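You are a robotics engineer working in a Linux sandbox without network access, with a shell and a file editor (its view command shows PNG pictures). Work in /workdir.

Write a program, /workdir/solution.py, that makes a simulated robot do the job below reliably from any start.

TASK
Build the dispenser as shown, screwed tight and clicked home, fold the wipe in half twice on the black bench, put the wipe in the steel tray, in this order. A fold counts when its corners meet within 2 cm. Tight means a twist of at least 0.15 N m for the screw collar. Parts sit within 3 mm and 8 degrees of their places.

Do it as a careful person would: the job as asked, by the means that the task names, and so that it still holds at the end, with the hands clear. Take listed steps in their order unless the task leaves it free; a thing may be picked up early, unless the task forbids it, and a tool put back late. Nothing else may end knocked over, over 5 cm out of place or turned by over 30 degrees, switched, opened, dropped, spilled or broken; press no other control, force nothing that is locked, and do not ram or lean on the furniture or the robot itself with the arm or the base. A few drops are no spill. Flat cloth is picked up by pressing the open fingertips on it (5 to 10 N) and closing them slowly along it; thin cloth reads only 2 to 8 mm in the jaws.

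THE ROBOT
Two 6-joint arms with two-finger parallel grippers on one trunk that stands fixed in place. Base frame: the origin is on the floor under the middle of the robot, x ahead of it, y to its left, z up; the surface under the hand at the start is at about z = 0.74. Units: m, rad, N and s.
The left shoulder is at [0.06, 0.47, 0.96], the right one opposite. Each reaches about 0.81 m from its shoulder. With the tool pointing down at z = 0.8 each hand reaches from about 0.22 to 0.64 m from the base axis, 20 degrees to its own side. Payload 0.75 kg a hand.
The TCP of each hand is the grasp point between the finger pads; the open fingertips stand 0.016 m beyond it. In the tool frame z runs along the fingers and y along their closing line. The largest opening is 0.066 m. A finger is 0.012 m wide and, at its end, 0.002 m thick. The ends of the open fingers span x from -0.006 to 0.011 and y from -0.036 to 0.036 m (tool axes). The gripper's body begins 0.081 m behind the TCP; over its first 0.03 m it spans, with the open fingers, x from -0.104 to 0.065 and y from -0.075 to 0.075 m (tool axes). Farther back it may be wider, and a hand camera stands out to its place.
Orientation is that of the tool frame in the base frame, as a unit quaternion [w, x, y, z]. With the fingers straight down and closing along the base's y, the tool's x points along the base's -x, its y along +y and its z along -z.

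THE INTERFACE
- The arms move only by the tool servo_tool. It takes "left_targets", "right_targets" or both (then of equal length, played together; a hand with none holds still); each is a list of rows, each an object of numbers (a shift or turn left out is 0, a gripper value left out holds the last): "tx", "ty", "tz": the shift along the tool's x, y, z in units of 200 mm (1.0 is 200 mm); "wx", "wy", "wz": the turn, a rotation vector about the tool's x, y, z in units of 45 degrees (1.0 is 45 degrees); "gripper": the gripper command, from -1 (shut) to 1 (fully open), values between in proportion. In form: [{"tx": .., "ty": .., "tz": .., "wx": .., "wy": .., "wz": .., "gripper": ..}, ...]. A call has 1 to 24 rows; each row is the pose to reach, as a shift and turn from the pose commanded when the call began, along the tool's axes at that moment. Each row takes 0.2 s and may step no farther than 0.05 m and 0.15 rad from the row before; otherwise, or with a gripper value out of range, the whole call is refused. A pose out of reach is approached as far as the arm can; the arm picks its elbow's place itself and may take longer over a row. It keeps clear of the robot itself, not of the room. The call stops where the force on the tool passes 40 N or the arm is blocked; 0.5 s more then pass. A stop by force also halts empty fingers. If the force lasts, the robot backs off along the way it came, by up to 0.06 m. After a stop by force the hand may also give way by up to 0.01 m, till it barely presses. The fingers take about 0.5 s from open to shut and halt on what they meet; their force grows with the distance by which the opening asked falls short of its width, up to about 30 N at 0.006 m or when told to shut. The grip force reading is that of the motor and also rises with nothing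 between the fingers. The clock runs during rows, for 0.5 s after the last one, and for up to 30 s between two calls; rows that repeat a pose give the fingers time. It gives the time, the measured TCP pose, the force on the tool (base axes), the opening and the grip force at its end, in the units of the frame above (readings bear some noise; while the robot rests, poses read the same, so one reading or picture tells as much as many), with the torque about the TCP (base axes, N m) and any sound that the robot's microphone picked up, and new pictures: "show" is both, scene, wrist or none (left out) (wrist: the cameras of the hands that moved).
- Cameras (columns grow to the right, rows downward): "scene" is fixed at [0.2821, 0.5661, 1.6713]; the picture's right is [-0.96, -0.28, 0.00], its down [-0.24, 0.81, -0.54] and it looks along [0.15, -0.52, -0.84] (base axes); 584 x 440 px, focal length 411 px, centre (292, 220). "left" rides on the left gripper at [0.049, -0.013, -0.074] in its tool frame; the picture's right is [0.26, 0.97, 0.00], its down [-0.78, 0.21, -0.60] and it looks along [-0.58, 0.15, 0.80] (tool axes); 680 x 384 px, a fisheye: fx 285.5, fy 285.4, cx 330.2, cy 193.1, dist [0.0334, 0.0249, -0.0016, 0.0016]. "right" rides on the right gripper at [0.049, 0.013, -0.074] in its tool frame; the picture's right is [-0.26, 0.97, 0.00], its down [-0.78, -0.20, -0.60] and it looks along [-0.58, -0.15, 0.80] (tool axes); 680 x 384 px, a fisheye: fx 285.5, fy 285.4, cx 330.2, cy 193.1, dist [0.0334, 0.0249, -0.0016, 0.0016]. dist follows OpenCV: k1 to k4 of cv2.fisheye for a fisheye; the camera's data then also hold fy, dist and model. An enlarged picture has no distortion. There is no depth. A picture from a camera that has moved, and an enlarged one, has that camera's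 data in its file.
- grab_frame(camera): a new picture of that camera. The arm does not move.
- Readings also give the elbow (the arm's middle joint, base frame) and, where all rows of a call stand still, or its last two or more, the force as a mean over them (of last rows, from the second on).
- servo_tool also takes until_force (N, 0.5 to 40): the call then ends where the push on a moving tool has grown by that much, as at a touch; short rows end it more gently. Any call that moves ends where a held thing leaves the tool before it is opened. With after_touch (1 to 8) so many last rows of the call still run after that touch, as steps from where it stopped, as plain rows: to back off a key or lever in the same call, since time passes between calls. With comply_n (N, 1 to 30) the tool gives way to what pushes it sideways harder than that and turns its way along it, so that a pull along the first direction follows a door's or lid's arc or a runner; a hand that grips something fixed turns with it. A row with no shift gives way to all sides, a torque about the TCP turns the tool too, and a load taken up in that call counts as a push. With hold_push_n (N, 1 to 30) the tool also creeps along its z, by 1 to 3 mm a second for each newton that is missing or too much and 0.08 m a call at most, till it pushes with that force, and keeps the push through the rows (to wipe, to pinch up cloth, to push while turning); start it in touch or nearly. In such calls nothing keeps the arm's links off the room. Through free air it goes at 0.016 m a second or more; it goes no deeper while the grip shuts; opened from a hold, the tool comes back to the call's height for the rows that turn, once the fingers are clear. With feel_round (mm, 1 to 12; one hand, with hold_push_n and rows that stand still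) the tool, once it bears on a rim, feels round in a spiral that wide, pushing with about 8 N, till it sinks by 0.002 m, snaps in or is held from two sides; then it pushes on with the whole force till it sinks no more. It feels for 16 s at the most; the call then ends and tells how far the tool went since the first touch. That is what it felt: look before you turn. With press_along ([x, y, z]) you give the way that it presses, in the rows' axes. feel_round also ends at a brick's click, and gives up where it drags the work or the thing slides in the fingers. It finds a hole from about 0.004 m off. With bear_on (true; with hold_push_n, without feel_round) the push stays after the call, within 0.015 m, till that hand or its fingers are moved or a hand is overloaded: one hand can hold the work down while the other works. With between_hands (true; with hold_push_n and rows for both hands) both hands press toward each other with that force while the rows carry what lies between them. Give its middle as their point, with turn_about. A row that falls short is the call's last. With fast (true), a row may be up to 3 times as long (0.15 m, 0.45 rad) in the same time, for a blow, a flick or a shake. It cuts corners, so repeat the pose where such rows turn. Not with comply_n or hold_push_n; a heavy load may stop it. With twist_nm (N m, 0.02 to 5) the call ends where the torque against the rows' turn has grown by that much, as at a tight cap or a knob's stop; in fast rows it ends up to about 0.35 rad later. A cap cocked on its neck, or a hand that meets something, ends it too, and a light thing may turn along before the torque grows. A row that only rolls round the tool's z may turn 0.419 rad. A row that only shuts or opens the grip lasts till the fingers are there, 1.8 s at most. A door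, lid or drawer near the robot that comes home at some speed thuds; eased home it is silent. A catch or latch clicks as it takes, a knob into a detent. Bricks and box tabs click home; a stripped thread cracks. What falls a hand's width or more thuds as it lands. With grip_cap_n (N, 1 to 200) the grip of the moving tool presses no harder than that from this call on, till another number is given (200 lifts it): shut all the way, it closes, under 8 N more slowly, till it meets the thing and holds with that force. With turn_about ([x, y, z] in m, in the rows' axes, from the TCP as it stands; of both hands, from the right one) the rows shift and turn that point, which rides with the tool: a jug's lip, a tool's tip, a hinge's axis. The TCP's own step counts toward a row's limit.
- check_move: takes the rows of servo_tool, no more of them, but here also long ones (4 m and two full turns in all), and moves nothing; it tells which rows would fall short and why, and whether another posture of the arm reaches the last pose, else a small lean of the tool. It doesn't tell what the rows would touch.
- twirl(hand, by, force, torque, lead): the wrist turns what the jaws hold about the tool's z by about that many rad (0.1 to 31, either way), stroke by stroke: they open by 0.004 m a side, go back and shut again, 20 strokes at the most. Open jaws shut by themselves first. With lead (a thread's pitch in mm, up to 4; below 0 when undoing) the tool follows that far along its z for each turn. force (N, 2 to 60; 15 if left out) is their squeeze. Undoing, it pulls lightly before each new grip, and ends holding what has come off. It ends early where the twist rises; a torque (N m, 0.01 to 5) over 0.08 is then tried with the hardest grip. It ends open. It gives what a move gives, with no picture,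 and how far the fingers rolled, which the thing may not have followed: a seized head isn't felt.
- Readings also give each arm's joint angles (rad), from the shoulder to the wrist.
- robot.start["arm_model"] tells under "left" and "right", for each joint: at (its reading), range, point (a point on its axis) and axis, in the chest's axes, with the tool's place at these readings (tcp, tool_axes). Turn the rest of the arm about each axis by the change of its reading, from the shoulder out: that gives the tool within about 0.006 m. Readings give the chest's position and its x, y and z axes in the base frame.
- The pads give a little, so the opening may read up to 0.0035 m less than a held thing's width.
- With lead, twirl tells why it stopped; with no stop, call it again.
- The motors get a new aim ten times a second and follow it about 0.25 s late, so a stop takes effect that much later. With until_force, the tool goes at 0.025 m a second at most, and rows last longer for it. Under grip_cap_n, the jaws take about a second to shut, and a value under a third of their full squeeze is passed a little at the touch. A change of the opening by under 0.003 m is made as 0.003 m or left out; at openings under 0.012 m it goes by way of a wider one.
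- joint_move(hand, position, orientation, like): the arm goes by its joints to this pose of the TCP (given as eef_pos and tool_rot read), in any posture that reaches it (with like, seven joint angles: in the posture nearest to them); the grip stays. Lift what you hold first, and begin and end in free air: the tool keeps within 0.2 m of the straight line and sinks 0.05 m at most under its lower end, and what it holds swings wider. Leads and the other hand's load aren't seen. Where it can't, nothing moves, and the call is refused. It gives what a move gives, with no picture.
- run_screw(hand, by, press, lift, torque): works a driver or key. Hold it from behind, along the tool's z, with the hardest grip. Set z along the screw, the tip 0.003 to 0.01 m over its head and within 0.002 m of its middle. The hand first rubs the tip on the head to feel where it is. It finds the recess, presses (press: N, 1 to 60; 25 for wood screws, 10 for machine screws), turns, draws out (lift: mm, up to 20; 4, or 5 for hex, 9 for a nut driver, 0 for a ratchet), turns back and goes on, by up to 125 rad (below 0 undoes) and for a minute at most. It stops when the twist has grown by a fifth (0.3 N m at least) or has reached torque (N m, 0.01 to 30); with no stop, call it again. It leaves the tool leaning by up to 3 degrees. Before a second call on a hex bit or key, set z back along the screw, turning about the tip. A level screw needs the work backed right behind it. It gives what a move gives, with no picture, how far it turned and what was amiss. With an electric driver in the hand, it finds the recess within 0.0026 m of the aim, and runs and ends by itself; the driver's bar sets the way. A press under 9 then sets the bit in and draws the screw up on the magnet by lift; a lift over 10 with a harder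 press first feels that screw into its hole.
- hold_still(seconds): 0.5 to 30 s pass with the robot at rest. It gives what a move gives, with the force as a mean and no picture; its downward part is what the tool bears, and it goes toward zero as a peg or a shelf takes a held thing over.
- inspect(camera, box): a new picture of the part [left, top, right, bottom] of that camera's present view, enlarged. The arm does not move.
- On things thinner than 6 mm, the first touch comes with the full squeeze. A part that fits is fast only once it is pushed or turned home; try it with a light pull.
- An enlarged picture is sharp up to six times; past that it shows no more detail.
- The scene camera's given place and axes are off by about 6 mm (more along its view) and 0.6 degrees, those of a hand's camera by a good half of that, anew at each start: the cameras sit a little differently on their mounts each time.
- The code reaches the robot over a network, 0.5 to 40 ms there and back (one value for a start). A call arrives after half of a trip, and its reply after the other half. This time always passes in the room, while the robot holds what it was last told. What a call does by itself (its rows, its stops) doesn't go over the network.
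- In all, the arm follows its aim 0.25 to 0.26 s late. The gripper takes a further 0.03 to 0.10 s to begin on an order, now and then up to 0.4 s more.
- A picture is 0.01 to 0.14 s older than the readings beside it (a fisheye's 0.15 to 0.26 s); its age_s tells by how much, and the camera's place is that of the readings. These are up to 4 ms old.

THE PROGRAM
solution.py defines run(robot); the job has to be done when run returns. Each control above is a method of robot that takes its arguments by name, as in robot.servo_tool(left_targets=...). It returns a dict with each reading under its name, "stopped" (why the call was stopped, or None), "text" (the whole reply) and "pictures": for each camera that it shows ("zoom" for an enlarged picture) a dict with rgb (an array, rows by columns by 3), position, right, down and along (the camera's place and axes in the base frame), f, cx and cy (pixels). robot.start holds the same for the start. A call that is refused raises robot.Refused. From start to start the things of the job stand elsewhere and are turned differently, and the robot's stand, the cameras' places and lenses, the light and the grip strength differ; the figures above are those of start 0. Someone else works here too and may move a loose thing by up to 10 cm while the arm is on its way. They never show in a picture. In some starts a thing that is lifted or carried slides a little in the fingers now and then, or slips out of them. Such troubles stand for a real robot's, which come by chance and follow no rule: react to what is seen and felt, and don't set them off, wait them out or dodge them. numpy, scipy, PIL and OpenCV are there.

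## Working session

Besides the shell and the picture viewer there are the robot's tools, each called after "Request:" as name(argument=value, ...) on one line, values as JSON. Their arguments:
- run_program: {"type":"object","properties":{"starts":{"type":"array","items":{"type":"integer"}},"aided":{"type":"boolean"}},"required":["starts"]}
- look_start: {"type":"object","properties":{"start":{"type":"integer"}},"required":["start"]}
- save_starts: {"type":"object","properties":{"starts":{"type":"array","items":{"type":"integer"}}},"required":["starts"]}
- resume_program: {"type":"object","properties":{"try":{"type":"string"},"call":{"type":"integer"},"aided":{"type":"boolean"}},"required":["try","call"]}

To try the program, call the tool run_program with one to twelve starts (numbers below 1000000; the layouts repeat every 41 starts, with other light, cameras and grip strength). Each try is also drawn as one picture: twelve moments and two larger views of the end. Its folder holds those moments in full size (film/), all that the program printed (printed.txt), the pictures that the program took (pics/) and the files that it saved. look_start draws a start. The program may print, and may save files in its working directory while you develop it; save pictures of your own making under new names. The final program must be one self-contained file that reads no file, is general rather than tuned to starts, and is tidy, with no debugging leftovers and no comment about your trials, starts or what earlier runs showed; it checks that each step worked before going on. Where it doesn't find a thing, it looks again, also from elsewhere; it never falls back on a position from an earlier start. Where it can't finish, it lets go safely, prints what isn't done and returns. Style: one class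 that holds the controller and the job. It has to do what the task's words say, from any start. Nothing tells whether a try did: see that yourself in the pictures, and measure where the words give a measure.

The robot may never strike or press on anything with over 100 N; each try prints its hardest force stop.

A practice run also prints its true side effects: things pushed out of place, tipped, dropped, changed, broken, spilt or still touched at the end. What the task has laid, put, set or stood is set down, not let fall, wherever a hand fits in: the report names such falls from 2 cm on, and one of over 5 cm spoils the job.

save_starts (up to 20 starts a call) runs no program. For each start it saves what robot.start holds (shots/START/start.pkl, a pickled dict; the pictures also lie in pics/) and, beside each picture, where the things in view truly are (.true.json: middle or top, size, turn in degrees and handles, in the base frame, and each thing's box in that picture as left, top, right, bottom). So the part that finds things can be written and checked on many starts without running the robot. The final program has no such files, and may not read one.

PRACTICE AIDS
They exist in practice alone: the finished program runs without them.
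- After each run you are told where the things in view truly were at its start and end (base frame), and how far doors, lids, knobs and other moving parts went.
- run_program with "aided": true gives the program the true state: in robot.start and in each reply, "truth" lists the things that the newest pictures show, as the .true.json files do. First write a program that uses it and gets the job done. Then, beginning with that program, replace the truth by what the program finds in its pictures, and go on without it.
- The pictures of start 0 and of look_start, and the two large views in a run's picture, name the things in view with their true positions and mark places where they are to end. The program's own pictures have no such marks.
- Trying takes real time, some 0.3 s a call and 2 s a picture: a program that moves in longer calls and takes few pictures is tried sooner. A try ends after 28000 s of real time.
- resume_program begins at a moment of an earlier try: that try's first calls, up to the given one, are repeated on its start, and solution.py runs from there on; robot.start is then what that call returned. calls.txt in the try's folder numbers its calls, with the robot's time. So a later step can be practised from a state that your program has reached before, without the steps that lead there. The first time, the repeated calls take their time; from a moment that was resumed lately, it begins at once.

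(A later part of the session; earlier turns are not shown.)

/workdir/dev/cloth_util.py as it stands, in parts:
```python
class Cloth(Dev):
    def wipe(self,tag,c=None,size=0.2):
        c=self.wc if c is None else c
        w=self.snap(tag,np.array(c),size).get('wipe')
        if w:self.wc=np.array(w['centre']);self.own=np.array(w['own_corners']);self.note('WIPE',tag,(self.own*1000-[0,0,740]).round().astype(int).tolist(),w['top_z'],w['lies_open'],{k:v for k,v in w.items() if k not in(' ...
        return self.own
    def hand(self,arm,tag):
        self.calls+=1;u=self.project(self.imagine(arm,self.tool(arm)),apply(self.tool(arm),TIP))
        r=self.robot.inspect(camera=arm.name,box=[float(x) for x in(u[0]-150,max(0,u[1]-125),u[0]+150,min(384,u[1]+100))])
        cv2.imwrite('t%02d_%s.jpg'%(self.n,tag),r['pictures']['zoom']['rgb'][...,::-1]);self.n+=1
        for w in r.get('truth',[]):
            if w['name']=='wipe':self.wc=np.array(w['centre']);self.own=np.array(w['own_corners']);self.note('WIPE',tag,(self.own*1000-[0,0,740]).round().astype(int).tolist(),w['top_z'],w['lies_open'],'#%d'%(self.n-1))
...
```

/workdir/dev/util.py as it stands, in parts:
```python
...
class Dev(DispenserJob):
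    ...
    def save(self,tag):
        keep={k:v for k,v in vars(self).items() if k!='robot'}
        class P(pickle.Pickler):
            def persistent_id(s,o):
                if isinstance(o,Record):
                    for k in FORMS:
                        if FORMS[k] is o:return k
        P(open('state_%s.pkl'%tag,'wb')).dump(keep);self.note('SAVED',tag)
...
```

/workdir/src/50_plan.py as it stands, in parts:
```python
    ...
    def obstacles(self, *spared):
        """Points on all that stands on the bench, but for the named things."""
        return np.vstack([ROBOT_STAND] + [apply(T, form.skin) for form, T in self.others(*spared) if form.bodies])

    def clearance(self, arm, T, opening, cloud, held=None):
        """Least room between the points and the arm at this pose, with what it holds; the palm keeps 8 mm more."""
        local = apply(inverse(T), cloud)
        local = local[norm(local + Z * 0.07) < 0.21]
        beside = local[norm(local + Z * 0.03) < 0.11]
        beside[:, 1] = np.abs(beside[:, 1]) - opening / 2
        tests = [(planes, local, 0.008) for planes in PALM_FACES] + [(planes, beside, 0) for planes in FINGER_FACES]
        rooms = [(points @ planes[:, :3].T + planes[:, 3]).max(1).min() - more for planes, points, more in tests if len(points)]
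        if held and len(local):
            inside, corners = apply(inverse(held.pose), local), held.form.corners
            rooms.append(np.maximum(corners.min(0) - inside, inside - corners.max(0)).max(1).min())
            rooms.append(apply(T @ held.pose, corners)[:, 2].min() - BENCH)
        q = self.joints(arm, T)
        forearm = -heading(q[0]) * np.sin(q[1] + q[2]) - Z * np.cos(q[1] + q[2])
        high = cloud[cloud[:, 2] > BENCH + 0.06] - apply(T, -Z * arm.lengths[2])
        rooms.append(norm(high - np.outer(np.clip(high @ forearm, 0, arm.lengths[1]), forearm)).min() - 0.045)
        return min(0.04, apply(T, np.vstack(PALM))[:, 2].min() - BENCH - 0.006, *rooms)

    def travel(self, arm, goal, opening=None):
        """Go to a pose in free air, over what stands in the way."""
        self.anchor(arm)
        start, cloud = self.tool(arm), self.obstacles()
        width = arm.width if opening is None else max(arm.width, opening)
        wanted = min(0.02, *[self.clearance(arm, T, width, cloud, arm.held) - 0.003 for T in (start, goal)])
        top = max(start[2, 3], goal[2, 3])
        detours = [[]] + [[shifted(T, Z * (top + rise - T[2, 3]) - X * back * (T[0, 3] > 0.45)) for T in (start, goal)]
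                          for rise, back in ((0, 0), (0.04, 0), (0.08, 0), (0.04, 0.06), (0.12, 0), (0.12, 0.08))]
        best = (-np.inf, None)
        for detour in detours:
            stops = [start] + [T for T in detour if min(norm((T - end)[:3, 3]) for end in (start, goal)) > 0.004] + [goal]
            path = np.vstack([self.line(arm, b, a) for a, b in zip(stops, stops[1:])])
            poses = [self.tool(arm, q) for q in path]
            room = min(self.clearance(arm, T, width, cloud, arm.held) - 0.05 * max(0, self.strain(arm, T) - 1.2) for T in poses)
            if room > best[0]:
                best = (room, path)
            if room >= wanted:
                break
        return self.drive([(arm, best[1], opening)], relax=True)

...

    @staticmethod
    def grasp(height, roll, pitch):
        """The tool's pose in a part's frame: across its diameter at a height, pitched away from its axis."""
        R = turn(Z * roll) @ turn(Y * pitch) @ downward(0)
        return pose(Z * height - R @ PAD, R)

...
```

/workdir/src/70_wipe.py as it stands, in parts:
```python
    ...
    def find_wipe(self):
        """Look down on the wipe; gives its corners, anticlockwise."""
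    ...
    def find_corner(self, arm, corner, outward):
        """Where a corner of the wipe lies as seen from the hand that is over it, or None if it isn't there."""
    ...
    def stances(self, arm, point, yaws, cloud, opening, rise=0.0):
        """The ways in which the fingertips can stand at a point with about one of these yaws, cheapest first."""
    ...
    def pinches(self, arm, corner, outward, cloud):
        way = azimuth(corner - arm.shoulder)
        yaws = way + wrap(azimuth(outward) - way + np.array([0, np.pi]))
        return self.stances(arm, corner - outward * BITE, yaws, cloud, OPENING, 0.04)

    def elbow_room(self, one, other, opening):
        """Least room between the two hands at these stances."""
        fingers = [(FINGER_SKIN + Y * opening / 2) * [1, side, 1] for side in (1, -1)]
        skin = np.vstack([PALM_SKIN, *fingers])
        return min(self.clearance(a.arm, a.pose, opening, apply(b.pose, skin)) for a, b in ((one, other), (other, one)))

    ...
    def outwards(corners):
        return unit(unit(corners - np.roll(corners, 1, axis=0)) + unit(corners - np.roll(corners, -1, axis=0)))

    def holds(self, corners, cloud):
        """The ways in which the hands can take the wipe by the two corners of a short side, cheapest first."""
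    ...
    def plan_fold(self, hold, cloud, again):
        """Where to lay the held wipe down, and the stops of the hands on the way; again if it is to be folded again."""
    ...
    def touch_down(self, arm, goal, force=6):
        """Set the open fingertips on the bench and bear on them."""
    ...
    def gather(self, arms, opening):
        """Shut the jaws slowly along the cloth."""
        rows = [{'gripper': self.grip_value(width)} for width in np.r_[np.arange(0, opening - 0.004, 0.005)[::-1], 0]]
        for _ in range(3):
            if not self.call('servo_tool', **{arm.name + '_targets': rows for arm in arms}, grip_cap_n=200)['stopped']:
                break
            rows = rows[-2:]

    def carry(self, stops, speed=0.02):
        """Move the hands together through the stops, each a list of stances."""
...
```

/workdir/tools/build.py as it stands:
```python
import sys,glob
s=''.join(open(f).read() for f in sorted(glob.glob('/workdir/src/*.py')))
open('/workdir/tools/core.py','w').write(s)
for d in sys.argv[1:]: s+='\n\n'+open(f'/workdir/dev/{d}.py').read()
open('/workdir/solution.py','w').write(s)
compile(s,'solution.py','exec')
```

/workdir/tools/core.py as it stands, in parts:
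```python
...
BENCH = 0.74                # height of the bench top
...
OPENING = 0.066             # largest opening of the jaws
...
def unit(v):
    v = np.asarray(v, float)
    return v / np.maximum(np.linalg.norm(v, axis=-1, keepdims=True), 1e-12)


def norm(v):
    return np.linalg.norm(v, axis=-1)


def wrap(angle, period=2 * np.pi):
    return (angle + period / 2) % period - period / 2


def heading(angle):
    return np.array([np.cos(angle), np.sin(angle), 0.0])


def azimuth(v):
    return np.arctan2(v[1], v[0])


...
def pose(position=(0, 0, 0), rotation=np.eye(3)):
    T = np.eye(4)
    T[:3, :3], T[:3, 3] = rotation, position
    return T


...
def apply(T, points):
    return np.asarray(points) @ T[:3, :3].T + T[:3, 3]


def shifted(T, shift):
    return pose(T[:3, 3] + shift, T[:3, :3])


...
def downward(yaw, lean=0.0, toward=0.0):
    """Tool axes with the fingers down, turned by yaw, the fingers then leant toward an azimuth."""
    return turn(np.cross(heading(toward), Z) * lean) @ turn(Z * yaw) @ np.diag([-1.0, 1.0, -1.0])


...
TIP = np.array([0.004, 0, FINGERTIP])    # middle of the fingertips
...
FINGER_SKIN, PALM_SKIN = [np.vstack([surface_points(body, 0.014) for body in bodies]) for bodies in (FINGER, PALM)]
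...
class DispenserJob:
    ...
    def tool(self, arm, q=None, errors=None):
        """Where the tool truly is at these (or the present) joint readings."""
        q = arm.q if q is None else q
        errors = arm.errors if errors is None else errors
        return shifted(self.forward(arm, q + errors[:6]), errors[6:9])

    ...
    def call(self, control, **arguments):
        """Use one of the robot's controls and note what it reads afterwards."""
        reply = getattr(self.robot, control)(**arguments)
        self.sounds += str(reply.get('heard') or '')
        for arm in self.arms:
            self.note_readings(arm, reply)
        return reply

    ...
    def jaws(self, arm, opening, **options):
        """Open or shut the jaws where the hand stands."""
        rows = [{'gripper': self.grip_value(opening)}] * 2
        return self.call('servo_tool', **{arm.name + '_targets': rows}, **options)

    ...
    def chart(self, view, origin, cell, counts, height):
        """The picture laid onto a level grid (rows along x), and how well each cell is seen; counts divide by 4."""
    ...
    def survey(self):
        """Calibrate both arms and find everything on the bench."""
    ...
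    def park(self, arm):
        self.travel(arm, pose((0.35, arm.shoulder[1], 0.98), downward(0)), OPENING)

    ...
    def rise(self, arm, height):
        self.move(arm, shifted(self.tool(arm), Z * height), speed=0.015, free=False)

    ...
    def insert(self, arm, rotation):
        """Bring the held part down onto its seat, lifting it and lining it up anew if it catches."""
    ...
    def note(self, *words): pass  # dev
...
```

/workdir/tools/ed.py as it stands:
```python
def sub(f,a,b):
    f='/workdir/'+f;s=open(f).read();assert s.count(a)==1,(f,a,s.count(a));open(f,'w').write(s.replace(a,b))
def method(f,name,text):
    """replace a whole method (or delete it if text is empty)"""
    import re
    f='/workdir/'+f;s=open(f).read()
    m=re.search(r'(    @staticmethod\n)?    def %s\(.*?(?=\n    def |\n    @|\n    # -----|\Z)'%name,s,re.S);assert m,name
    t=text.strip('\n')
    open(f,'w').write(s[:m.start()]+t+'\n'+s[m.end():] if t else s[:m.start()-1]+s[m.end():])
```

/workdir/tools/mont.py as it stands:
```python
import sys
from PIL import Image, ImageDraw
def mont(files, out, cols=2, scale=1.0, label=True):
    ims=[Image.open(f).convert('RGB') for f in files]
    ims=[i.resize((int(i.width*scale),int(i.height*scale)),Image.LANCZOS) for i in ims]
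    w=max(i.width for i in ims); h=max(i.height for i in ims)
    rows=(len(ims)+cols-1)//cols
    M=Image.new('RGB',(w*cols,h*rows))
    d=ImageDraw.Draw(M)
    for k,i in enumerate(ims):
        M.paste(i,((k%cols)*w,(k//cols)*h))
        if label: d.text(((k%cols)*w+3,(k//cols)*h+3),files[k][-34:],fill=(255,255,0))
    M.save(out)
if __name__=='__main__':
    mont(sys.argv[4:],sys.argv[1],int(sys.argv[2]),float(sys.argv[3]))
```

```bash
cd /workdir && export OMP_NUM_THREADS=1 OPENBLAS_NUM_THREADS=1 && python - <<'E'
import sys;sys.path.insert(0,'tools')
from ed import *
f='src/70_wipe.py'
method(f,'elbow_room','''
    def elbow_room(self, one, other, opening):
        """Least room between the two hands at these stances."""
        return min(self.clearance(a.arm, a.pose, opening, self.hand_points(b.pose, opening)) for a, b in ((one, other), (other, one)))
''')
sub('src/50_plan.py','''    def clearance(''','''    @staticmethod
    def hand_points(T, opening):
        return apply(T, np.vstack([PALM_SKIN] + [(FINGER_SKIN + Y * opening / 2) * [1, side, 1] for side in (1, -1)]))

    def clearance(''')
sub('src/50_plan.py','''        start, cloud = self.tool(arm), self.obstacles()
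''','''        other = self.left if arm is self.right else self.right
        start, cloud = self.tool(arm), np.vstack([self.obstacles(), self.hand_points(self.tool(other), other.width)])
''')
E
cat >> dev/cloth_util.py <<'E'
    def show_cloth(self,tag,views,centre,reach,cell,points):
        counts=np.full(2,4*int(reach/cell/2));origin=centre[:2]-(counts-1)*cell/2
        m=np.zeros(counts,np.uint8);m[tuple(np.round((points[:,:2]-origin)/cell).astype(int).T)]=1
        ims=[]
        for v in views:
            im,w=self.chart(v,origin,cell,counts,BENCH+0.003);im=(im*np.where(w>0,1,0.4)[...,None]).clip(0,255).astype(np.uint8)[...,::-1].copy()
            cv2.drawContours(im,cv2.findContours(m,cv2.RETR_LIST,cv2.CHAIN_APPROX_NONE)[0],-1,(0,0,255),1);ims.append(im[::-1,::-1])
        cv2.imwrite('t%02d_%s.jpg'%(self.n,tag),np.hstack(ims))
        pickle.dump(dict(views=[{**vars(v),'arm':v.arm.name,'smooth':None,'rgb':cv2.imencode('.jpg',(v.rgb/v.arm.balance).round().clip(0,255).astype(np.uint8),[1,96])[1]} for v in views],centre=centre,reach=reach,cell=cell),open('t%02d.pkl'%self.n,'wb'));self.n+=1
E
cat > dev/cloth3.py <<'E'
def run(robot):
    j=Cloth(robot)
    try:main(j,robot)
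    except Exception:j.note(traceback.format_exc());print(traceback.format_exc()[-200:])
def moved(s,d=0,**k):return Record(**{**vars(s),'point':s.point+d,**k})
def main(j,robot):
    L,R=j.arms
    w=[t for t in robot.start['truth'] if t['name']=='wipe'][0];j.wc=np.array(w['centre']);own=j.own=np.array(w['own_corners'])
    j.survey();j.save('survey');j.wipe_=j.wipe
    shot=lambda *a:Cloth.wipe(j,*a)
    j.wipe=np.array([j.places[f'corner {i}'].pose[:3,3] for i in range(4)]);j.wipe[:,2]=BENCH
    gauge=(j.wipe.mean(0)-own.mean(0))*[1,1,0];j.note('GAUGE',gauge)
    mm=lambda p:((np.array(p)-gauge)*1000-[0,0,740]).round().astype(int).tolist()
    tips=lambda:mm([apply(j.tool(a),TIP) for a in j.arms])
    def grab(stances,corners,outs):
        for s,c,o in zip(stances,corners,outs):
            j.note('stance',s.arm.name,mm(s.point),'yaw %.0f lean %.1f'%(np.degrees(s.yaw),s.lean))
            j.travel(s.arm,shifted(s.pose,Z*0.035),OPENING);seen=j.find_corner(s.arm,c,o);j.note('corner',mm(c),seen is not None and mm(seen))
            j.touch_down(s.arm,shifted(s.pose,0 if seen is None or norm(seen-c)>0.02 else seen-c))
        arms=[s.arm for s in stances];j.note('TIPS',tips())
        j.gather(arms,OPENING);j.note('WIDTH',L.width,R.width,'TIPS',tips())
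        now=[moved(s,point=apply(j.tool(s.arm),TIP)) for s in stances];mid=np.mean([s.point for s in now],axis=0)
        up=[moved(s,Z*0.04+unit(mid-s.point)*0.002) for s in now];j.carry([now,up],0.012);j.note('WIDTH',L.width,R.width,'TIPS',tips())
        for a in arms:j.hand(a,'held')
        return up
    for again in(True,False):
        corners=j.find_wipe();j.note('CORNERS',mm(corners));j.park(R);cloud=j.obstacles()
        hold=j.holds(corners,cloud)[0];plan=j.plan_fold(hold,cloud,again);j.note('PLAN',hold.cost,plan.cost,mm(plan.corners))
        up=grab(hold.stances,corners[hold.indices],j.outwards(corners)[hold.indices])
        less=(norm(hold.stances[0].point-hold.stances[1].point)-norm(up[0].point-up[1].point))/2;j.note('less',less)
        stops=[[moved(a,unit(b.point-a.point)*less) for a,b in(st,st[::-1])] for st in plan.stops]
        half=[moved(a,(b.point-a.point)*[0.35,0.35,0.7]+heading(hold.way)*0.03,yaw=a.yaw+0.35*(b.yaw-a.yaw),lean=(a.lean+b.lean)/2) for a,b in zip(up,stops[0])]
        j.carry([up,half,stops[0]],0.025);j.call('hold_still',seconds=1.0);j.note('WIDTH',L.width,R.width,'TIPS',tips());shot('top',plan.place[:3,3]+Z*0.15,0.22)
        for i in range(3):
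            j.carry(stops[i:i+2],0.016);j.note('TIPS',tips());shot('path',plan.corners.mean(0)+Z*0.05,0.2)
        for a in j.arms:j.jaws(a,0.045)
        j.carry([stops[-1],[moved(s,Z*0.06) for s in stops[-1]]])
        for a in j.arms:j.hand(a,'laid')
        for a in j.arms:j.park(a)
        shot('FOLD',plan.corners.mean(0),0.18 if again else 0.12);j.wipe=plan.corners;j.save('fold%d'%(2-again))
    corners=j.find_wipe();j.note('CORNERS',mm(corners));i=norm(corners-j.own.mean(0)).argmin();o=j.outwards(corners)[i]
    s=j.pinches(R,corners[i],o,cloud)[0];up=grab([s],[corners[i]],[o])
    T=j.places['tray'].pose;change=wrap(azimuth(T[:,0])+np.pi/4-azimuth(o),np.pi/2);d=heading(azimuth(o)+change)
    stops=[[j.stances(R,T[:3,3]+d*a+Z*h,[s.yaw+change],cloud,0.03)[0]] for a,h in((-0.105,0.23),(-0.05,0.155),(0.08,0.014))]
    j.carry([up,[moved(up[0],Z*0.19-o*0.06)],stops[0]],0.02);j.call('hold_still',seconds=1.0);j.note('WIDTH',R.width,'TIPS',tips());shot('top',T[:3,3]+Z*0.1,0.17)
    j.carry(stops,0.016);shot('path',T[:3,3],0.14);j.jaws(R,0.045);j.rise(R,0.06);j.hand(R,'laid');j.travel(R,pose((0.3,-0.62,0.98),downward(0)));shot('END',T[:3,3],0.13)
E
python tools/build.py util cloth_util cloth3
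```

```text
(no output)
```

Request:
run_program(starts=[0,3,5,9,18,12], aided=true)

```text
start 0: the program ran to its end; ended at 185 s after 88 calls; force stops 0; side effects: none; picture: runs/019_start0/film.png
truly, at the start (base frame, m): dispenser bottle middle [0.59, 0.209, 0.783], turned -68.0 degrees; dispenser pump middle [0.66, 0.358, 0.752], turned 157.0 degrees; travel lock sleeve middle [0.44, 0.381, 0.752], turned -84.0 degrees; screw collar middle [0.506, 0.38, 0.747], turned -166.0 degrees; pump dish middle [0.322, 0.244, 0.75], turned 137.0 degrees; dust cover middle [0.355, 0.378, 0.747], turned -147.0 degrees; wipe middle [0.456, -0.036, 0.74], its own corners [[0.306, 0.127, 0.741], [0.294, -0.175, 0.741], [0.597, -0.193, 0.741], [0.609, 0.11, 0.741]], 100% lying open; black bench top [0.602, 0.0, 0.74], turned -90.0 degrees; tray top [0.46, -0.335, 0.744], turned -90.0 degrees; steel tray middle [0.46, -0.335, 0.751], turned -90.0 degrees; pump stand middle [0.585, 0.39, 0.779], turned -90.0 degrees
truly, at the end (base frame, m): dispenser bottle middle [0.59, 0.209, 0.783], turned -68.0 degrees; dispenser pump middle [0.66, 0.358, 0.752], turned 157.0 degrees; screw collar middle [0.506, 0.38, 0.747], turned -166.0 degrees; pump dish middle [0.322, 0.244, 0.75], turned 137.0 degrees; wipe middle [0.483, -0.059, 0.745], its own corners [[0.321, 0.038, 0.741], [0.448, -0.224, 0.75], [0.553, -0.162, 0.741], [0.389, 0.015, 0.741]], 56% lying open; black bench top [0.602, 0.0, 0.74], turned -90.0 degrees; tray top [0.46, -0.335, 0.744], turned -90.0 degrees; steel tray middle [0.46, -0.335, 0.751], turned -90.0 degrees; pump stand middle [0.585, 0.39, 0.779], turned -90.0 degrees
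.pkl'%tag,'wb')).dump(keep);self.note('SAVED',tag)
    ~~~~~~~~~~~~~~~~~~~~~~~~~~~~~~~~~~~~~^^^^^^
_pickle.PicklingError: Can't pickle <class '<run_path>.Cloth'>: import of module '<run_path>' failed

start 3: the program ran to its end; ended at 173 s after 88 calls; force stops 0; side effects: none; picture: runs/019_start3/film.png
truly, at the start (base frame, m): dispenser bottle middle [0.486, 0.415, 0.783], turned -89.0 degrees; dispenser pump middle [0.337, 0.498, 0.752], turned -64.0 degrees; travel lock sleeve middle [0.341, 0.177, 0.752], turned 51.0 degrees; screw collar middle [0.372, 0.236, 0.747], turned 82.0 degrees; pump dish middle [0.353, 0.363, 0.75], turned -86.0 degrees; dust cover middle [0.573, 0.193, 0.747], turned -78.0 degrees; wipe middle [0.487, -0.019, 0.74], its own corners [[0.327, 0.135, 0.741], [0.334, -0.167, 0.741], [0.637, -0.167, 0.741], [0.631, 0.136, 0.741]], 100% lying open; black bench top [0.602, 0.0, 0.74], turned -90.0 degrees; tray top [0.46, -0.335, 0.744], turned -90.0 degrees; steel tray middle [0.46, -0.335, 0.751], turned -90.0 degrees; pump stand middle [0.585, 0.39, 0.779], turned -90.0 degrees
truly, at the end (base frame, m): dispenser bottle middle [0.486, 0.415, 0.783], turned -89.0 degrees; dispenser pump middle [0.337, 0.498, 0.752], turned -64.0 degrees; travel lock sleeve middle [0.341, 0.177, 0.752], turned 51.0 degrees; screw collar middle [0.372, 0.236, 0.747], turned 82.0 degrees; pump dish middle [0.353, 0.363, 0.75], turned -86.0 degrees; dust cover middle [0.573, 0.193, 0.747], turned -78.0 degrees; wipe middle [0.47, -0.021, 0.743], its own corners [[0.302, 0.049, 0.749], [0.448, -0.196, 0.741], [0.498, -0.162, 0.741], [0.394, 0.122, 0.741]], 60% lying open; black bench top [0.602, 0.0, 0.74], turned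 -90.0 degrees; steel tray middle [0.46, -0.335, 0.751], turned -90.0 degrees; pump stand middle [0.585, 0.39, 0.779], turned -90.0 degrees
.pkl'%tag,'wb')).dump(keep);self.note('SAVED',tag)
    ~~~~~~~~~~~~~~~~~~~~~~~~~~~~~~~~~~~~~^^^^^^
_pickle.PicklingError: Can't pickle <class '<run_path>.Cloth'>: import of module '<run_path>' failed

start 5: the program ran to its end; ended at 173 s after 90 calls; force stops 0; side effects: none; picture: runs/019_start5/film.png
truly, at the start (base frame, m): dispenser bottle middle [0.329, 0.372, 0.783], turned -122.0 degrees; dispenser pump middle [0.407, 0.229, 0.752], turned 114.0 degrees; travel lock sleeve middle [0.506, 0.435, 0.752], turned -59.0 degrees; screw collar middle [0.55, 0.349, 0.747], turned -7.0 degrees; pump dish middle [0.59, 0.232, 0.75], turned -10.0 degrees; dust cover middle [0.525, 0.525, 0.747], turned 112.0 degrees; wipe middle [0.513, 0.013, 0.74], its own corners [[0.36, 0.174, 0.741], [0.353, -0.129, 0.741], [0.657, -0.141, 0.741], [0.663, 0.161, 0.741]], 100% lying open; black bench top [0.602, 0.05, 0.74], turned -90.0 degrees; tray top [0.46, -0.285, 0.744], turned -90.0 degrees; pump stand middle [0.585, 0.44, 0.779], turned -90.0 degrees; steel tray middle [0.46, -0.285, 0.751], turned -90.0 degrees; dispenser leaflet middle [0.79, 0.221, 0.873], turned -92.0 degrees
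truly, at the end (base frame, m): dispenser bottle middle [0.329, 0.372, 0.783], turned -122.0 degrees; dispenser pump middle [0.407, 0.229, 0.752], turned 114.0 degrees; travel lock sleeve middle [0.506, 0.435, 0.752], turned -59.0 degrees; screw collar middle [0.55, 0.349, 0.747], turned -7.0 degrees; pump dish middle [0.59, 0.232, 0.75], turned -10.0 degrees; dust cover middle [0.525, 0.525, 0.747], turned 112.0 degrees; wipe middle [0.479, 0.044, 0.742], its own corners [[0.464, 0.224, 0.754], [0.31, -0.022, 0.741], [0.377, -0.063, 0.741], [0.554, 0.182, 0.741]], 64% lying open; black bench top [0.602, 0.05, 0.74], turned -90.0 degrees; tray top [0.46, -0.285, 0.744], turned -90.0 degrees; pump stand middle [0.585, 0.44, 0.779], turned -90.0 degrees; steel tray middle [0.46, -0.285, 0.751], turned -90.0 degrees
.pkl'%tag,'wb')).dump(keep);self.note('SAVED',tag)
    ~~~~~~~~~~~~~~~~~~~~~~~~~~~~~~~~~~~~~^^^^^^
_pickle.PicklingError: Can't pickle <class '<run_path>.Cloth'>: import of module '<run_path>' failed

start 9: the program ran to its end; ended at 181 s after 90 calls; force stops 0; side effects: none; picture: runs/019_start9/film.png
truly, at the start (base frame, m): dispenser bottle middle [0.397, 0.437, 0.783], turned 77.0 degrees; dispenser pump middle [0.647, 0.467, 0.752], turned 177.0 degrees; travel lock sleeve middle [0.374, 0.291, 0.752], turned 113.0 degrees; screw collar middle [0.312, 0.255, 0.747], turned -141.0 degrees; pump dish middle [0.508, 0.481, 0.75], turned 61.0 degrees; dust cover middle [0.586, 0.316, 0.747], turned 7.0 degrees; wipe middle [0.446, 0.039, 0.74], its own corners [[0.303, 0.209, 0.741], [0.277, -0.092, 0.741], [0.579, -0.124, 0.741], [0.606, 0.177, 0.741]], 100% lying open; black bench top [0.602, 0.05, 0.74], turned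 -90.0 degrees; tray top [0.46, -0.285, 0.744], turned -90.0 degrees; pump stand middle [0.585, 0.44, 0.779], turned -90.0 degrees; steel tray middle [0.46, -0.285, 0.751], turned -90.0 degrees
truly, at the end (base frame, m): dispenser bottle middle [0.397, 0.437, 0.783], turned 77.0 degrees; dispenser pump middle [0.647, 0.467, 0.752], turned 177.0 degrees; travel lock sleeve middle [0.374, 0.291, 0.752], turned 113.0 degrees; screw collar middle [0.312, 0.255, 0.747], turned -141.0 degrees; pump dish middle [0.508, 0.481, 0.75], turned 61.0 degrees; dust cover middle [0.586, 0.316, 0.747], turned 7.0 degrees; wipe middle [0.488, 0.041, 0.745], its own corners [[0.489, 0.21, 0.756], [0.324, -0.02, 0.741], [0.381, -0.038, 0.741], [0.588, 0.169, 0.741]], 56% lying open; black bench top [0.602, 0.05, 0.74], turned -90.0 degrees; tray top [0.46, -0.285, 0.744], turned -90.0 degrees; steel tray middle [0.46, -0.285, 0.751], turned -90.0 degrees; pump stand middle [0.585, 0.44, 0.779], turned -90.0 degrees
.pkl'%tag,'wb')).dump(keep);self.note('SAVED',tag)
    ~~~~~~~~~~~~~~~~~~~~~~~~~~~~~~~~~~~~~^^^^^^
_pickle.PicklingError: Can't pickle <class '<run_path>.Cloth'>: import of module '<run_path>' failed

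start 18: the program ran to its end; ended at 195 s after 91 calls; force stops 0; side effects: none; picture: runs/019_start18/film.png
truly, at the start (base frame, m): dispenser bottle middle [0.322, 0.257, 0.783], turned -172.0 degrees; dispenser pump middle [0.417, 0.465, 0.752], turned -24.0 degrees; travel lock sleeve middle [0.468, 0.361, 0.752], turned -152.0 degrees; screw collar middle [0.563, 0.26, 0.747], turned 20.0 degrees; pump dish middle [0.317, 0.403, 0.75], turned -162.0 degrees; dust cover middle [0.545, 0.352, 0.747], turned -69.0 degrees; wipe middle [0.458, 0.003, 0.74], its own corners [[0.298, 0.157, 0.741], [0.304, -0.145, 0.741], [0.608, -0.145, 0.741], [0.602, 0.158, 0.741]], 100% lying open; black bench top [0.552, 0.05, 0.74], turned -90.0 degrees; tray top [0.41, -0.285, 0.744], turned -90.0 degrees; pump stand middle [0.535, 0.44, 0.779], turned -90.0 degrees; steel tray middle [0.41, -0.285, 0.751], turned -90.0 degrees
truly, at the end (base frame, m): dispenser bottle middle [0.322, 0.257, 0.783], turned -172.0 degrees; dispenser pump middle [0.417, 0.465, 0.752], turned -24.0 degrees; travel lock sleeve middle [0.468, 0.361, 0.752], turned -152.0 degrees; screw collar middle [0.563, 0.26, 0.747], turned 20.0 degrees; pump dish middle [0.317, 0.403, 0.75], turned -162.0 degrees; dust cover middle [0.545, 0.352, 0.747], turned -69.0 degrees; wipe middle [0.434, 0.023, 0.742], its own corners [[0.418, 0.203, 0.741], [0.274, -0.048, 0.741], [0.322, -0.079, 0.741], [0.496, 0.169, 0.741]], 60% lying open; black bench top [0.552, 0.05, 0.74], turned -90.0 degrees; tray top [0.41, -0.285, 0.744], turned -90.0 degrees; pump stand middle [0.535, 0.44, 0.779], turned -90.0 degrees; steel tray middle [0.41, -0.285, 0.751], turned -90.0 degrees
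.pkl'%tag,'wb')).dump(keep);self.note('SAVED',tag)
    ~~~~~~~~~~~~~~~~~~~~~~~~~~~~~~~~~~~~~^^^^^^
_pickle.PicklingError: Can't pickle <class '<run_path>.Cloth'>: import of module '<run_path>' failed

start 12: the program ran to its end; ended at 193 s after 93 calls; force stops 0; side effects: none; picture: runs/019_start12/film.png
truly, at the start (base frame, m): dispenser bottle middle [0.494, 0.25, 0.783], turned -178.0 degrees; dispenser pump middle [0.303, 0.319, 0.752], turned 6.0 degrees; travel lock sleeve middle [0.71, 0.486, 0.752], turned -83.0 degrees; screw collar middle [0.389, 0.546, 0.747], turned -62.0 degrees; pump dish middle [0.483, 0.534, 0.75], turned -106.0 degrees; dust cover middle [0.359, 0.46, 0.747], turned 134.0 degrees; wipe middle [0.375, 0.014, 0.74], its own corners [[0.203, 0.154, 0.741], [0.235, -0.147, 0.741], [0.537, -0.121, 0.741], [0.505, 0.18, 0.741]], 100% lying open; black bench top [0.552, 0.05, 0.74], turned -90.0 degrees; tray top [0.41, -0.285, 0.744], turned -90.0 degrees; pump stand middle [0.535, 0.44, 0.779], turned -90.0 degrees; steel tray middle [0.41, -0.285, 0.751], turned -90.0 degrees; dispenser leaflet middle [0.75, 0.123, 0.873], turned -95.0 degrees
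truly, at the end (base frame, m): dispenser bottle middle [0.494, 0.25, 0.783], turned -178.0 degrees; dispenser pump middle [0.303, 0.319, 0.752], turned 6.0 degrees; travel lock sleeve middle [0.71, 0.486, 0.752], turned -83.0 degrees; screw collar middle [0.389, 0.546, 0.747], turned -62.0 degrees; pump dish middle [0.483, 0.534, 0.75], turned -106.0 degrees; dust cover middle [0.359, 0.46, 0.747], turned 134.0 degrees; wipe middle [0.424, 0.017, 0.743], its own corners [[0.238, 0.062, 0.745], [0.405, -0.155, 0.741], [0.524, -0.102, 0.741], [0.334, 0.129, 0.741]], 65% lying open; black bench top [0.552, 0.05, 0.74], turned -90.0 degrees; tray top [0.41, -0.285, 0.744], turned -90.0 degrees; pump stand middle [0.535, 0.44, 0.779], turned -90.0 degrees; steel tray middle [0.41, -0.285, 0.751], turned -90.0 degrees
.pkl'%tag,'wb')).dump(keep);self.note('SAVED',tag)
    ~~~~~~~~~~~~~~~~~~~~~~~~~~~~~~~~~~~~~^^^^^^
_pickle.PicklingError: Can't pickle <class '<run_path>.Cloth'>: import of module '<run_path>' failed
```

```bash
cd /workdir; for s in 0 5 18; do echo == $s; sed -n '/GAUGE/,/FOLD/p' runs/019_start$s/log.txt | grep -v -E 'settle|laid' | cut -c1-150; done;  python tools/mont.py tmp/m.jpg 6 0.42 $(for s in 0 5 18 3; do ls runs/019_start$s/t0[35678]*.jpg runs/019_start$s/t11*.jpg; done)
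```

```text
== 0
48 74s GAUGE [ 1.8  2.  -0. ]
54 107s CORNERS ((308 124 0) (326 -174 0) (594 -192 0) (606 106 0))
55 111s PLAN 0.5851 4.5359 ((296 43 0) (461 -206 0) (587 -123 0) (422 126 0))
55 111s stance left (324 109 0) yaw -45 lean 0.0
58 129s corner (308 124 0) (304 128 0)
61 134s touch left [ 0.8 -0.2  2.8] [ 0.8 -0.1  2.8] roll 0.0022 [-0.3  2.2 10. ]
61 134s stance right (342 -158 0) yaw 45 lean 0.0
64 139s corner (326 -174 0) (295 -176 0)
67 143s touch right [1.2 2.  4.5] [1.1 1.9 4.4] roll -0.0027 [-0.3 -1.4 12. ]
67 143s TIPS ((320 112 3) (343 -156 4))
68 157s WIDTH 0.0011 0.0029 TIPS ((314 106 3) (343 -155 4))
69 158s WIDTH 0.0011 0.0025 TIPS ((315 105 40) (341 -153 41))
70 158s WIPE held ((319 101 38) (311 -164 65) (558 -212 1) (595 89 1)) 0.8050 0.8600 #3
71 158s WIPE held ((319 102 38) (311 -164 65) (558 -212 1) (594 89 1)) 0.8050 0.8600 #4
71 158s less 0.0042
73 164s WIDTH 0.0011 0.0025 TIPS ((298 19 317) (440 -195 316))
74 164s WIPE top ((302 17 316) (426 -226 337) (446 -245 92) (349 9 48)) 1.0780 0.1700 {} #5
75 166s TIPS ((360 61 251) (504 -151 253))
76 166s WIPE path ((365 59 249) (487 -186 266) (518 -197 31) (390 18 1)) 1.0100 0.1900 {} #6
77 168s TIPS ((430 110 134) (574 -105 135))
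78 168s WIPE path ((435 107 132) (554 -141 137) (554 -155 1) (389 15 1)) 0.8880 0.3000 {} #7
79 172s TIPS ((319 38 5) (463 -179 8))
80 172s WIPE path ((324 36 3) (447 -206 32) (553 -163 1) (389 15 1)) 0.7770 0.5200 {} #8
88 185s WIPE FOLD ((321 38 1) (448 -224 10) (553 -162 1) (389 15 1)) 0.7720 0.5600 {} #11
== 5
48 74s GAUGE [ 1.1 -2.1 -0. ]
54 107s CORNERS ((361 169 0) (355 -127 0) (651 -141 0) (661 153 0))
55 111s PLAN 0.7526 3.9381 ((456 229 0) (302 -25 0) (432 -103 0) (585 150 0))
55 111s stance left (376 153 0) yaw -47 lean 0.0
58 128s corner (361 169 0) (359 173 0)
61 132s touch left [0.8 0.2 1.1] [0.8 0.2 0.9] roll 0.0046 [ 0.4 -0.8 11.4]
61 132s stance right (371 -112 0) yaw 43 lean -0.1
64 137s corner (355 -127 0) (354 -130 0)
68 142s touch right [-0.5  1.6 -1.1] [-0.3  1.3 -1.4] roll 0.0014 [ 2.6  1.4 12.5]
68 142s TIPS ((375 157 1) (370 -114 -1))
69 145s   !! servo_tool stopped in row 4 (right hand): the held thing left the tool; the commanded pose is now the measured one
70 146s WIDTH 0.0017 0.0017 TIPS ((375 157 1) (371 -113 -1))
71 148s WIDTH 0.0017 0.0017 TIPS ((378 150 49) (377 -109 47))
72 148s WIPE held ((377 152 64) (367 -116 48) (642 -140 1) (650 163 1)) 0.8050 0.9200 #3
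73 148s WIPE held ((377 152 64) (367 -116 48) (642 -140 1) (650 163 1)) 0.8050 0.9200 #4
73 148s less -0.0007
75 154s WIDTH 0.0017 0.0017 TIPS ((437 219 327) (305 -9 333))
76 154s WIPE top ((439 223 341) (296 -11 329) (312 -42 78) (454 224 80)) 1.0960 0.1100 {} #5
77 156s TIPS ((504 181 265) (369 -45 269))
78 156s WIPE path ((505 187 277) (358 -47 266) (384 -72 9) (528 192 23)) 1.0280 0.1100 {} #6
79 158s TIPS ((578 134 151) (441 -88 149))
80 158s WIPE path ((578 143 162) (430 -89 147) (381 -65 1) (553 184 1)) 0.9130 0.3900 {} #7
81 162s TIPS ((467 202 18) (332 -16 22))
82 162s WIPE path ((468 205 32) (319 -16 20) (377 -63 1) (554 182 1)) 0.7790 0.5800 {} #8
90 174s WIPE FOLD ((464 224 14) (310 -22 1) (377 -63 1) (554 182 1)) 0.7590 0.6400 {} #11
== 18
48 74s GAUGE [ 0.6  0.6 -0. ]
54 107s CORNERS ((298 153 0) (306 -143 0) (604 -145 0) (598 153 0))
55 111s PLAN 0.9250 3.9957 ((410 210 0) (269 -51 0) (402 -123 0) (543 137 0))
55 111s stance left (314 138 0) yaw -44 lean 0.0
58 147s corner (298 153 0) (297 157 0)
62 153s touch left [ 2.1 -0.3  1.1] [ 2.1 -0.3  1. ] roll 0.0028 [-2.6  2.3 10.4]
62 153s stance right (321 -127 0) yaw 46 lean -0.1
65 158s corner (306 -143 0) (305 -145 0)
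69 164s touch right [-0.3  2.   1.8] [-0.3  2.   1.8] roll 0.0010 [ 2.4  2.1 12.6]
69 164s TIPS ((315 141 1) (320 -128 2))
70 166s   !! servo_tool stopped in row 4 (right hand): the held thing left the tool; the commanded pose is now the measured one
71 168s WIDTH 0.0017 0.0017 TIPS ((314 140 1) (320 -127 2))
72 169s WIDTH 0.0017 0.0017 TIPS ((316 132 49) (323 -120 51))
73 169s WIPE held ((312 139 50) (312 -132 47) (588 -153 1) (590 150 1)) 0.8090 0.9400 #3
74 169s WIPE held ((312 139 50) (312 -132 47) (588 -153 1) (590 150 1)) 0.8090 0.9400 #4
74 169s less 0.0007
76 175s WIDTH 0.0013 0.0017 TIPS ((392 200 327) (267 -34 331))
77 175s WIPE top ((392 209 328) (255 -37 322) (268 -61 72) (412 202 75)) 1.0850 0.1100 {} #5
78 177s TIPS ((460 162 263) (334 -67 265))
79 177s WIPE path ((460 171 263) (321 -71 258) (324 -81 3) (475 176 15)) 1.0190 0.1400 {} #6
80 180s TIPS ((537 121 148) (410 -105 148))
81 180s WIPE path ((536 129 146) (397 -109 141) (322 -79 1) (496 169 1)) 0.9090 0.4100 {} #7
82 183s TIPS ((420 181 16) (295 -39 19))
83 183s WIPE path ((418 189 17) (282 -42 12) (322 -79 1) (496 169 1)) 0.7740 0.5500 {} #8
91 195s WIPE FOLD ((418 203 1) (274 -48 1) (322 -79 1) (496 169 1)) 0.7570 0.6000 {} #11
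```

View /workdir/tmp/m.jpg

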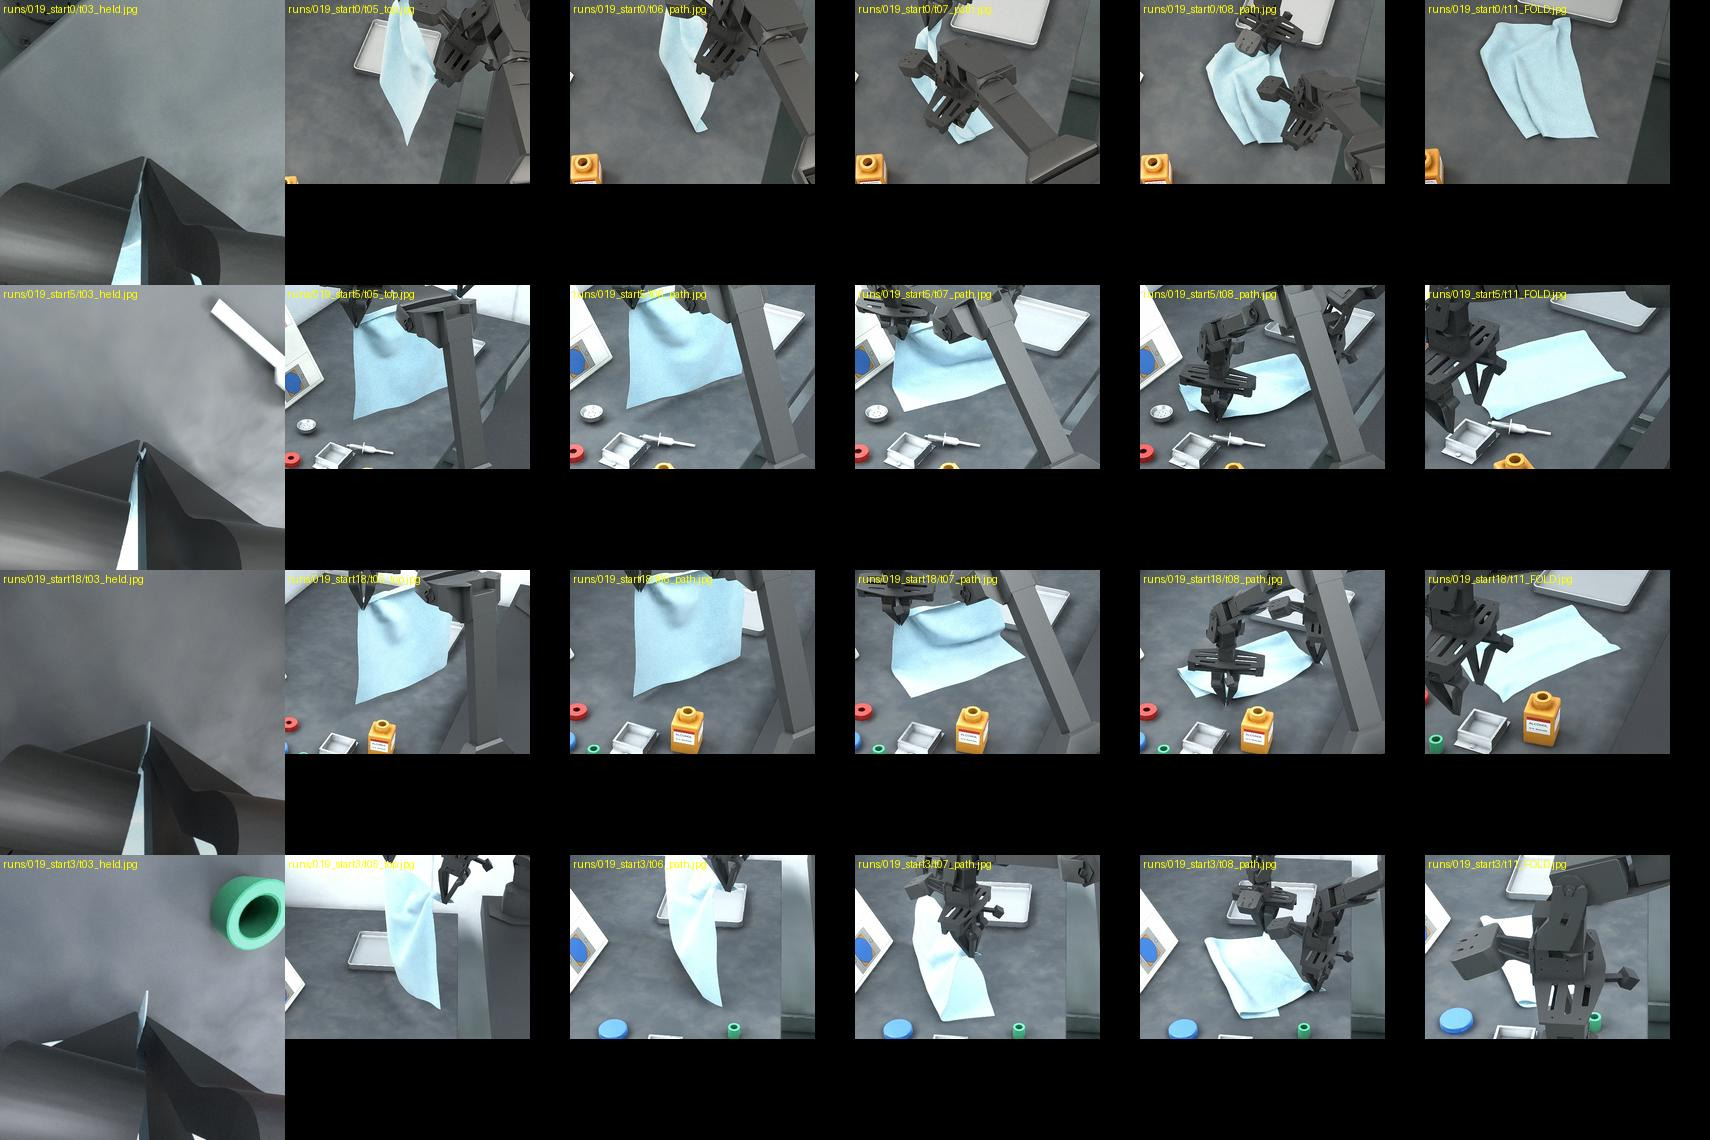

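```bash
cd /workdir && python tools/mont.py tmp/m.jpg 3 0.7 runs/019_start*/t00_wipe.jpg; for s in 3 9 12; do echo == $s; sed -n '/GAUGE/,/FOLD/p' runs/019_start$s/log.txt | grep -E 'PLAN|corner|TIPS|top|path|FOLD' | cut -c1-110; done
```

```text
== 3
55 112s PLAN 0.6578 4.7000 ((300 47 0) (454 -203 0) (583 -124 0) (429 127 0))
58 126s corner (327 127 0) (331 131 0)
64 135s corner (335 -167 0) (333 -167 0)
67 140s TIPS ((347 117 1) (349 -150 -1))
68 145s WIDTH 0.0018 0.0014 TIPS ((351 123 1) (344 -147 -1))
69 147s WIDTH 0.0018 0.0014 TIPS ((351 121 39) (343 -144 36))
73 152s WIDTH 0.0018 0.0011 TIPS ((298 29 318) (436 -196 316))
74 152s WIPE top ((281 32 321) (437 -197 317) (428 -189 47) (295 74 89)) 1.0780 0.1900 {} #5
75 154s TIPS ((362 69 252) (500 -155 253))
76 154s WIPE path ((346 72 259) (501 -157 253) (496 -162 1) (369 105 13)) 1.0100 0.2000 {} #6
77 157s TIPS ((435 113 135) (571 -110 135))
78 157s WIPE path ((419 116 143) (571 -110 134) (497 -162 1) (393 121 1)) 0.8940 0.4500 {} #7
79 161s TIPS ((322 44 8) (459 -182 7))
80 161s WIPE path ((305 46 15) (459 -184 8) (498 -162 1) (394 122 1)) 0.7650 0.5700 {} #8
88 172s WIPE FOLD ((302 49 9) (448 -196 1) (498 -162 1) (394 122 1)) 0.7600 0.6000 {} #11
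== 9
55 111s PLAN 0.6433 4.9202 ((486 221 0) (310 -21 0) (432 -110 0) (609 132 0))
58 130s corner (308 209 0) (303 211 0)
64 140s corner (276 -89 0) (276 -91 0)
68 145s TIPS ((318 194 2) (294 -74 5))
69 148s   !! servo_tool stopped in row 8 (left hand): the held thing left the tool; the commanded pose is now 
70 154s WIDTH 0.0023 0.0015 TIPS ((316 191 2) (289 -69 5))
71 155s WIDTH 0.0023 0.0015 TIPS ((317 184 47) (286 -58 54))
75 161s WIDTH 0.0023 0.0015 TIPS ((463 207 327) (307 4 333))
76 161s WIPE top ((464 213 343) (298 4 318) (301 -15 72) (494 214 83)) 1.0850 0.1600 {} #5
77 163s TIPS ((526 163 265) (368 -39 266))
78 163s WIPE path ((526 172 279) (356 -39 254) (373 -48 1) (563 184 27)) 1.0260 0.1500 {} #6
79 166s TIPS ((594 110 150) (438 -83 147))
80 166s WIPE path ((593 123 159) (426 -84 138) (384 -31 1) (585 172 1)) 0.9150 0.3800 {} #7
81 169s TIPS ((489 187 18) (331 -2 20))
82 169s WIPE path ((490 189 36) (320 -3 10) (380 -30 1) (587 169 1)) 0.7780 0.5100 {} #8
90 181s WIPE FOLD ((489 210 16) (324 -20 1) (381 -38 1) (588 169 1)) 0.7710 0.5600 {} #11
== 12
55 113s PLAN 2.3397 6.5949 ((239 65 0) (447 -147 0) (556 -41 0) (348 171 0))
59 132s corner (205 148 0) (205 151 0)
67 144s corner (279 -140 0) (238 -148 0)
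71 150s TIPS ((226 137 3) (293 -120 2))
72 162s WIDTH 0.0020 0.0018 TIPS ((229 135 3) (288 -114 3))
73 164s WIDTH 0.0020 0.0018 TIPS ((231 133 42) (285 -110 42))
77 169s WIDTH 0.0019 0.0018 TIPS ((248 40 315) (421 -136 317))
78 169s WIPE top ((228 39 315) (398 -158 280) (464 -144 96) (260 77 89)) 1.0770 0.1700 {} #5
79 171s TIPS ((302 94 250) (475 -82 253))
80 171s WIPE path ((282 92 249) (461 -96 208) (528 -91 39) (324 130 21)) 1.0100 0.1800 {} #6
81 174s TIPS ((362 152 137) (535 -22 135))
82 174s WIPE path ((343 151 136) (534 -23 87) (546 -74 1) (325 131 1)) 0.8970 0.3200 {} #7
83 177s TIPS ((268 58 9) (441 -117 8))
84 177s WIPE path ((248 57 11) (407 -147 1) (524 -102 1) (333 129 1)) 0.7690 0.5900 {} #8
93 193s WIPE FOLD ((238 62 5) (405 -155 1) (524 -102 1) (334 129 1)) 0.7550 0.6500 {} #11
```

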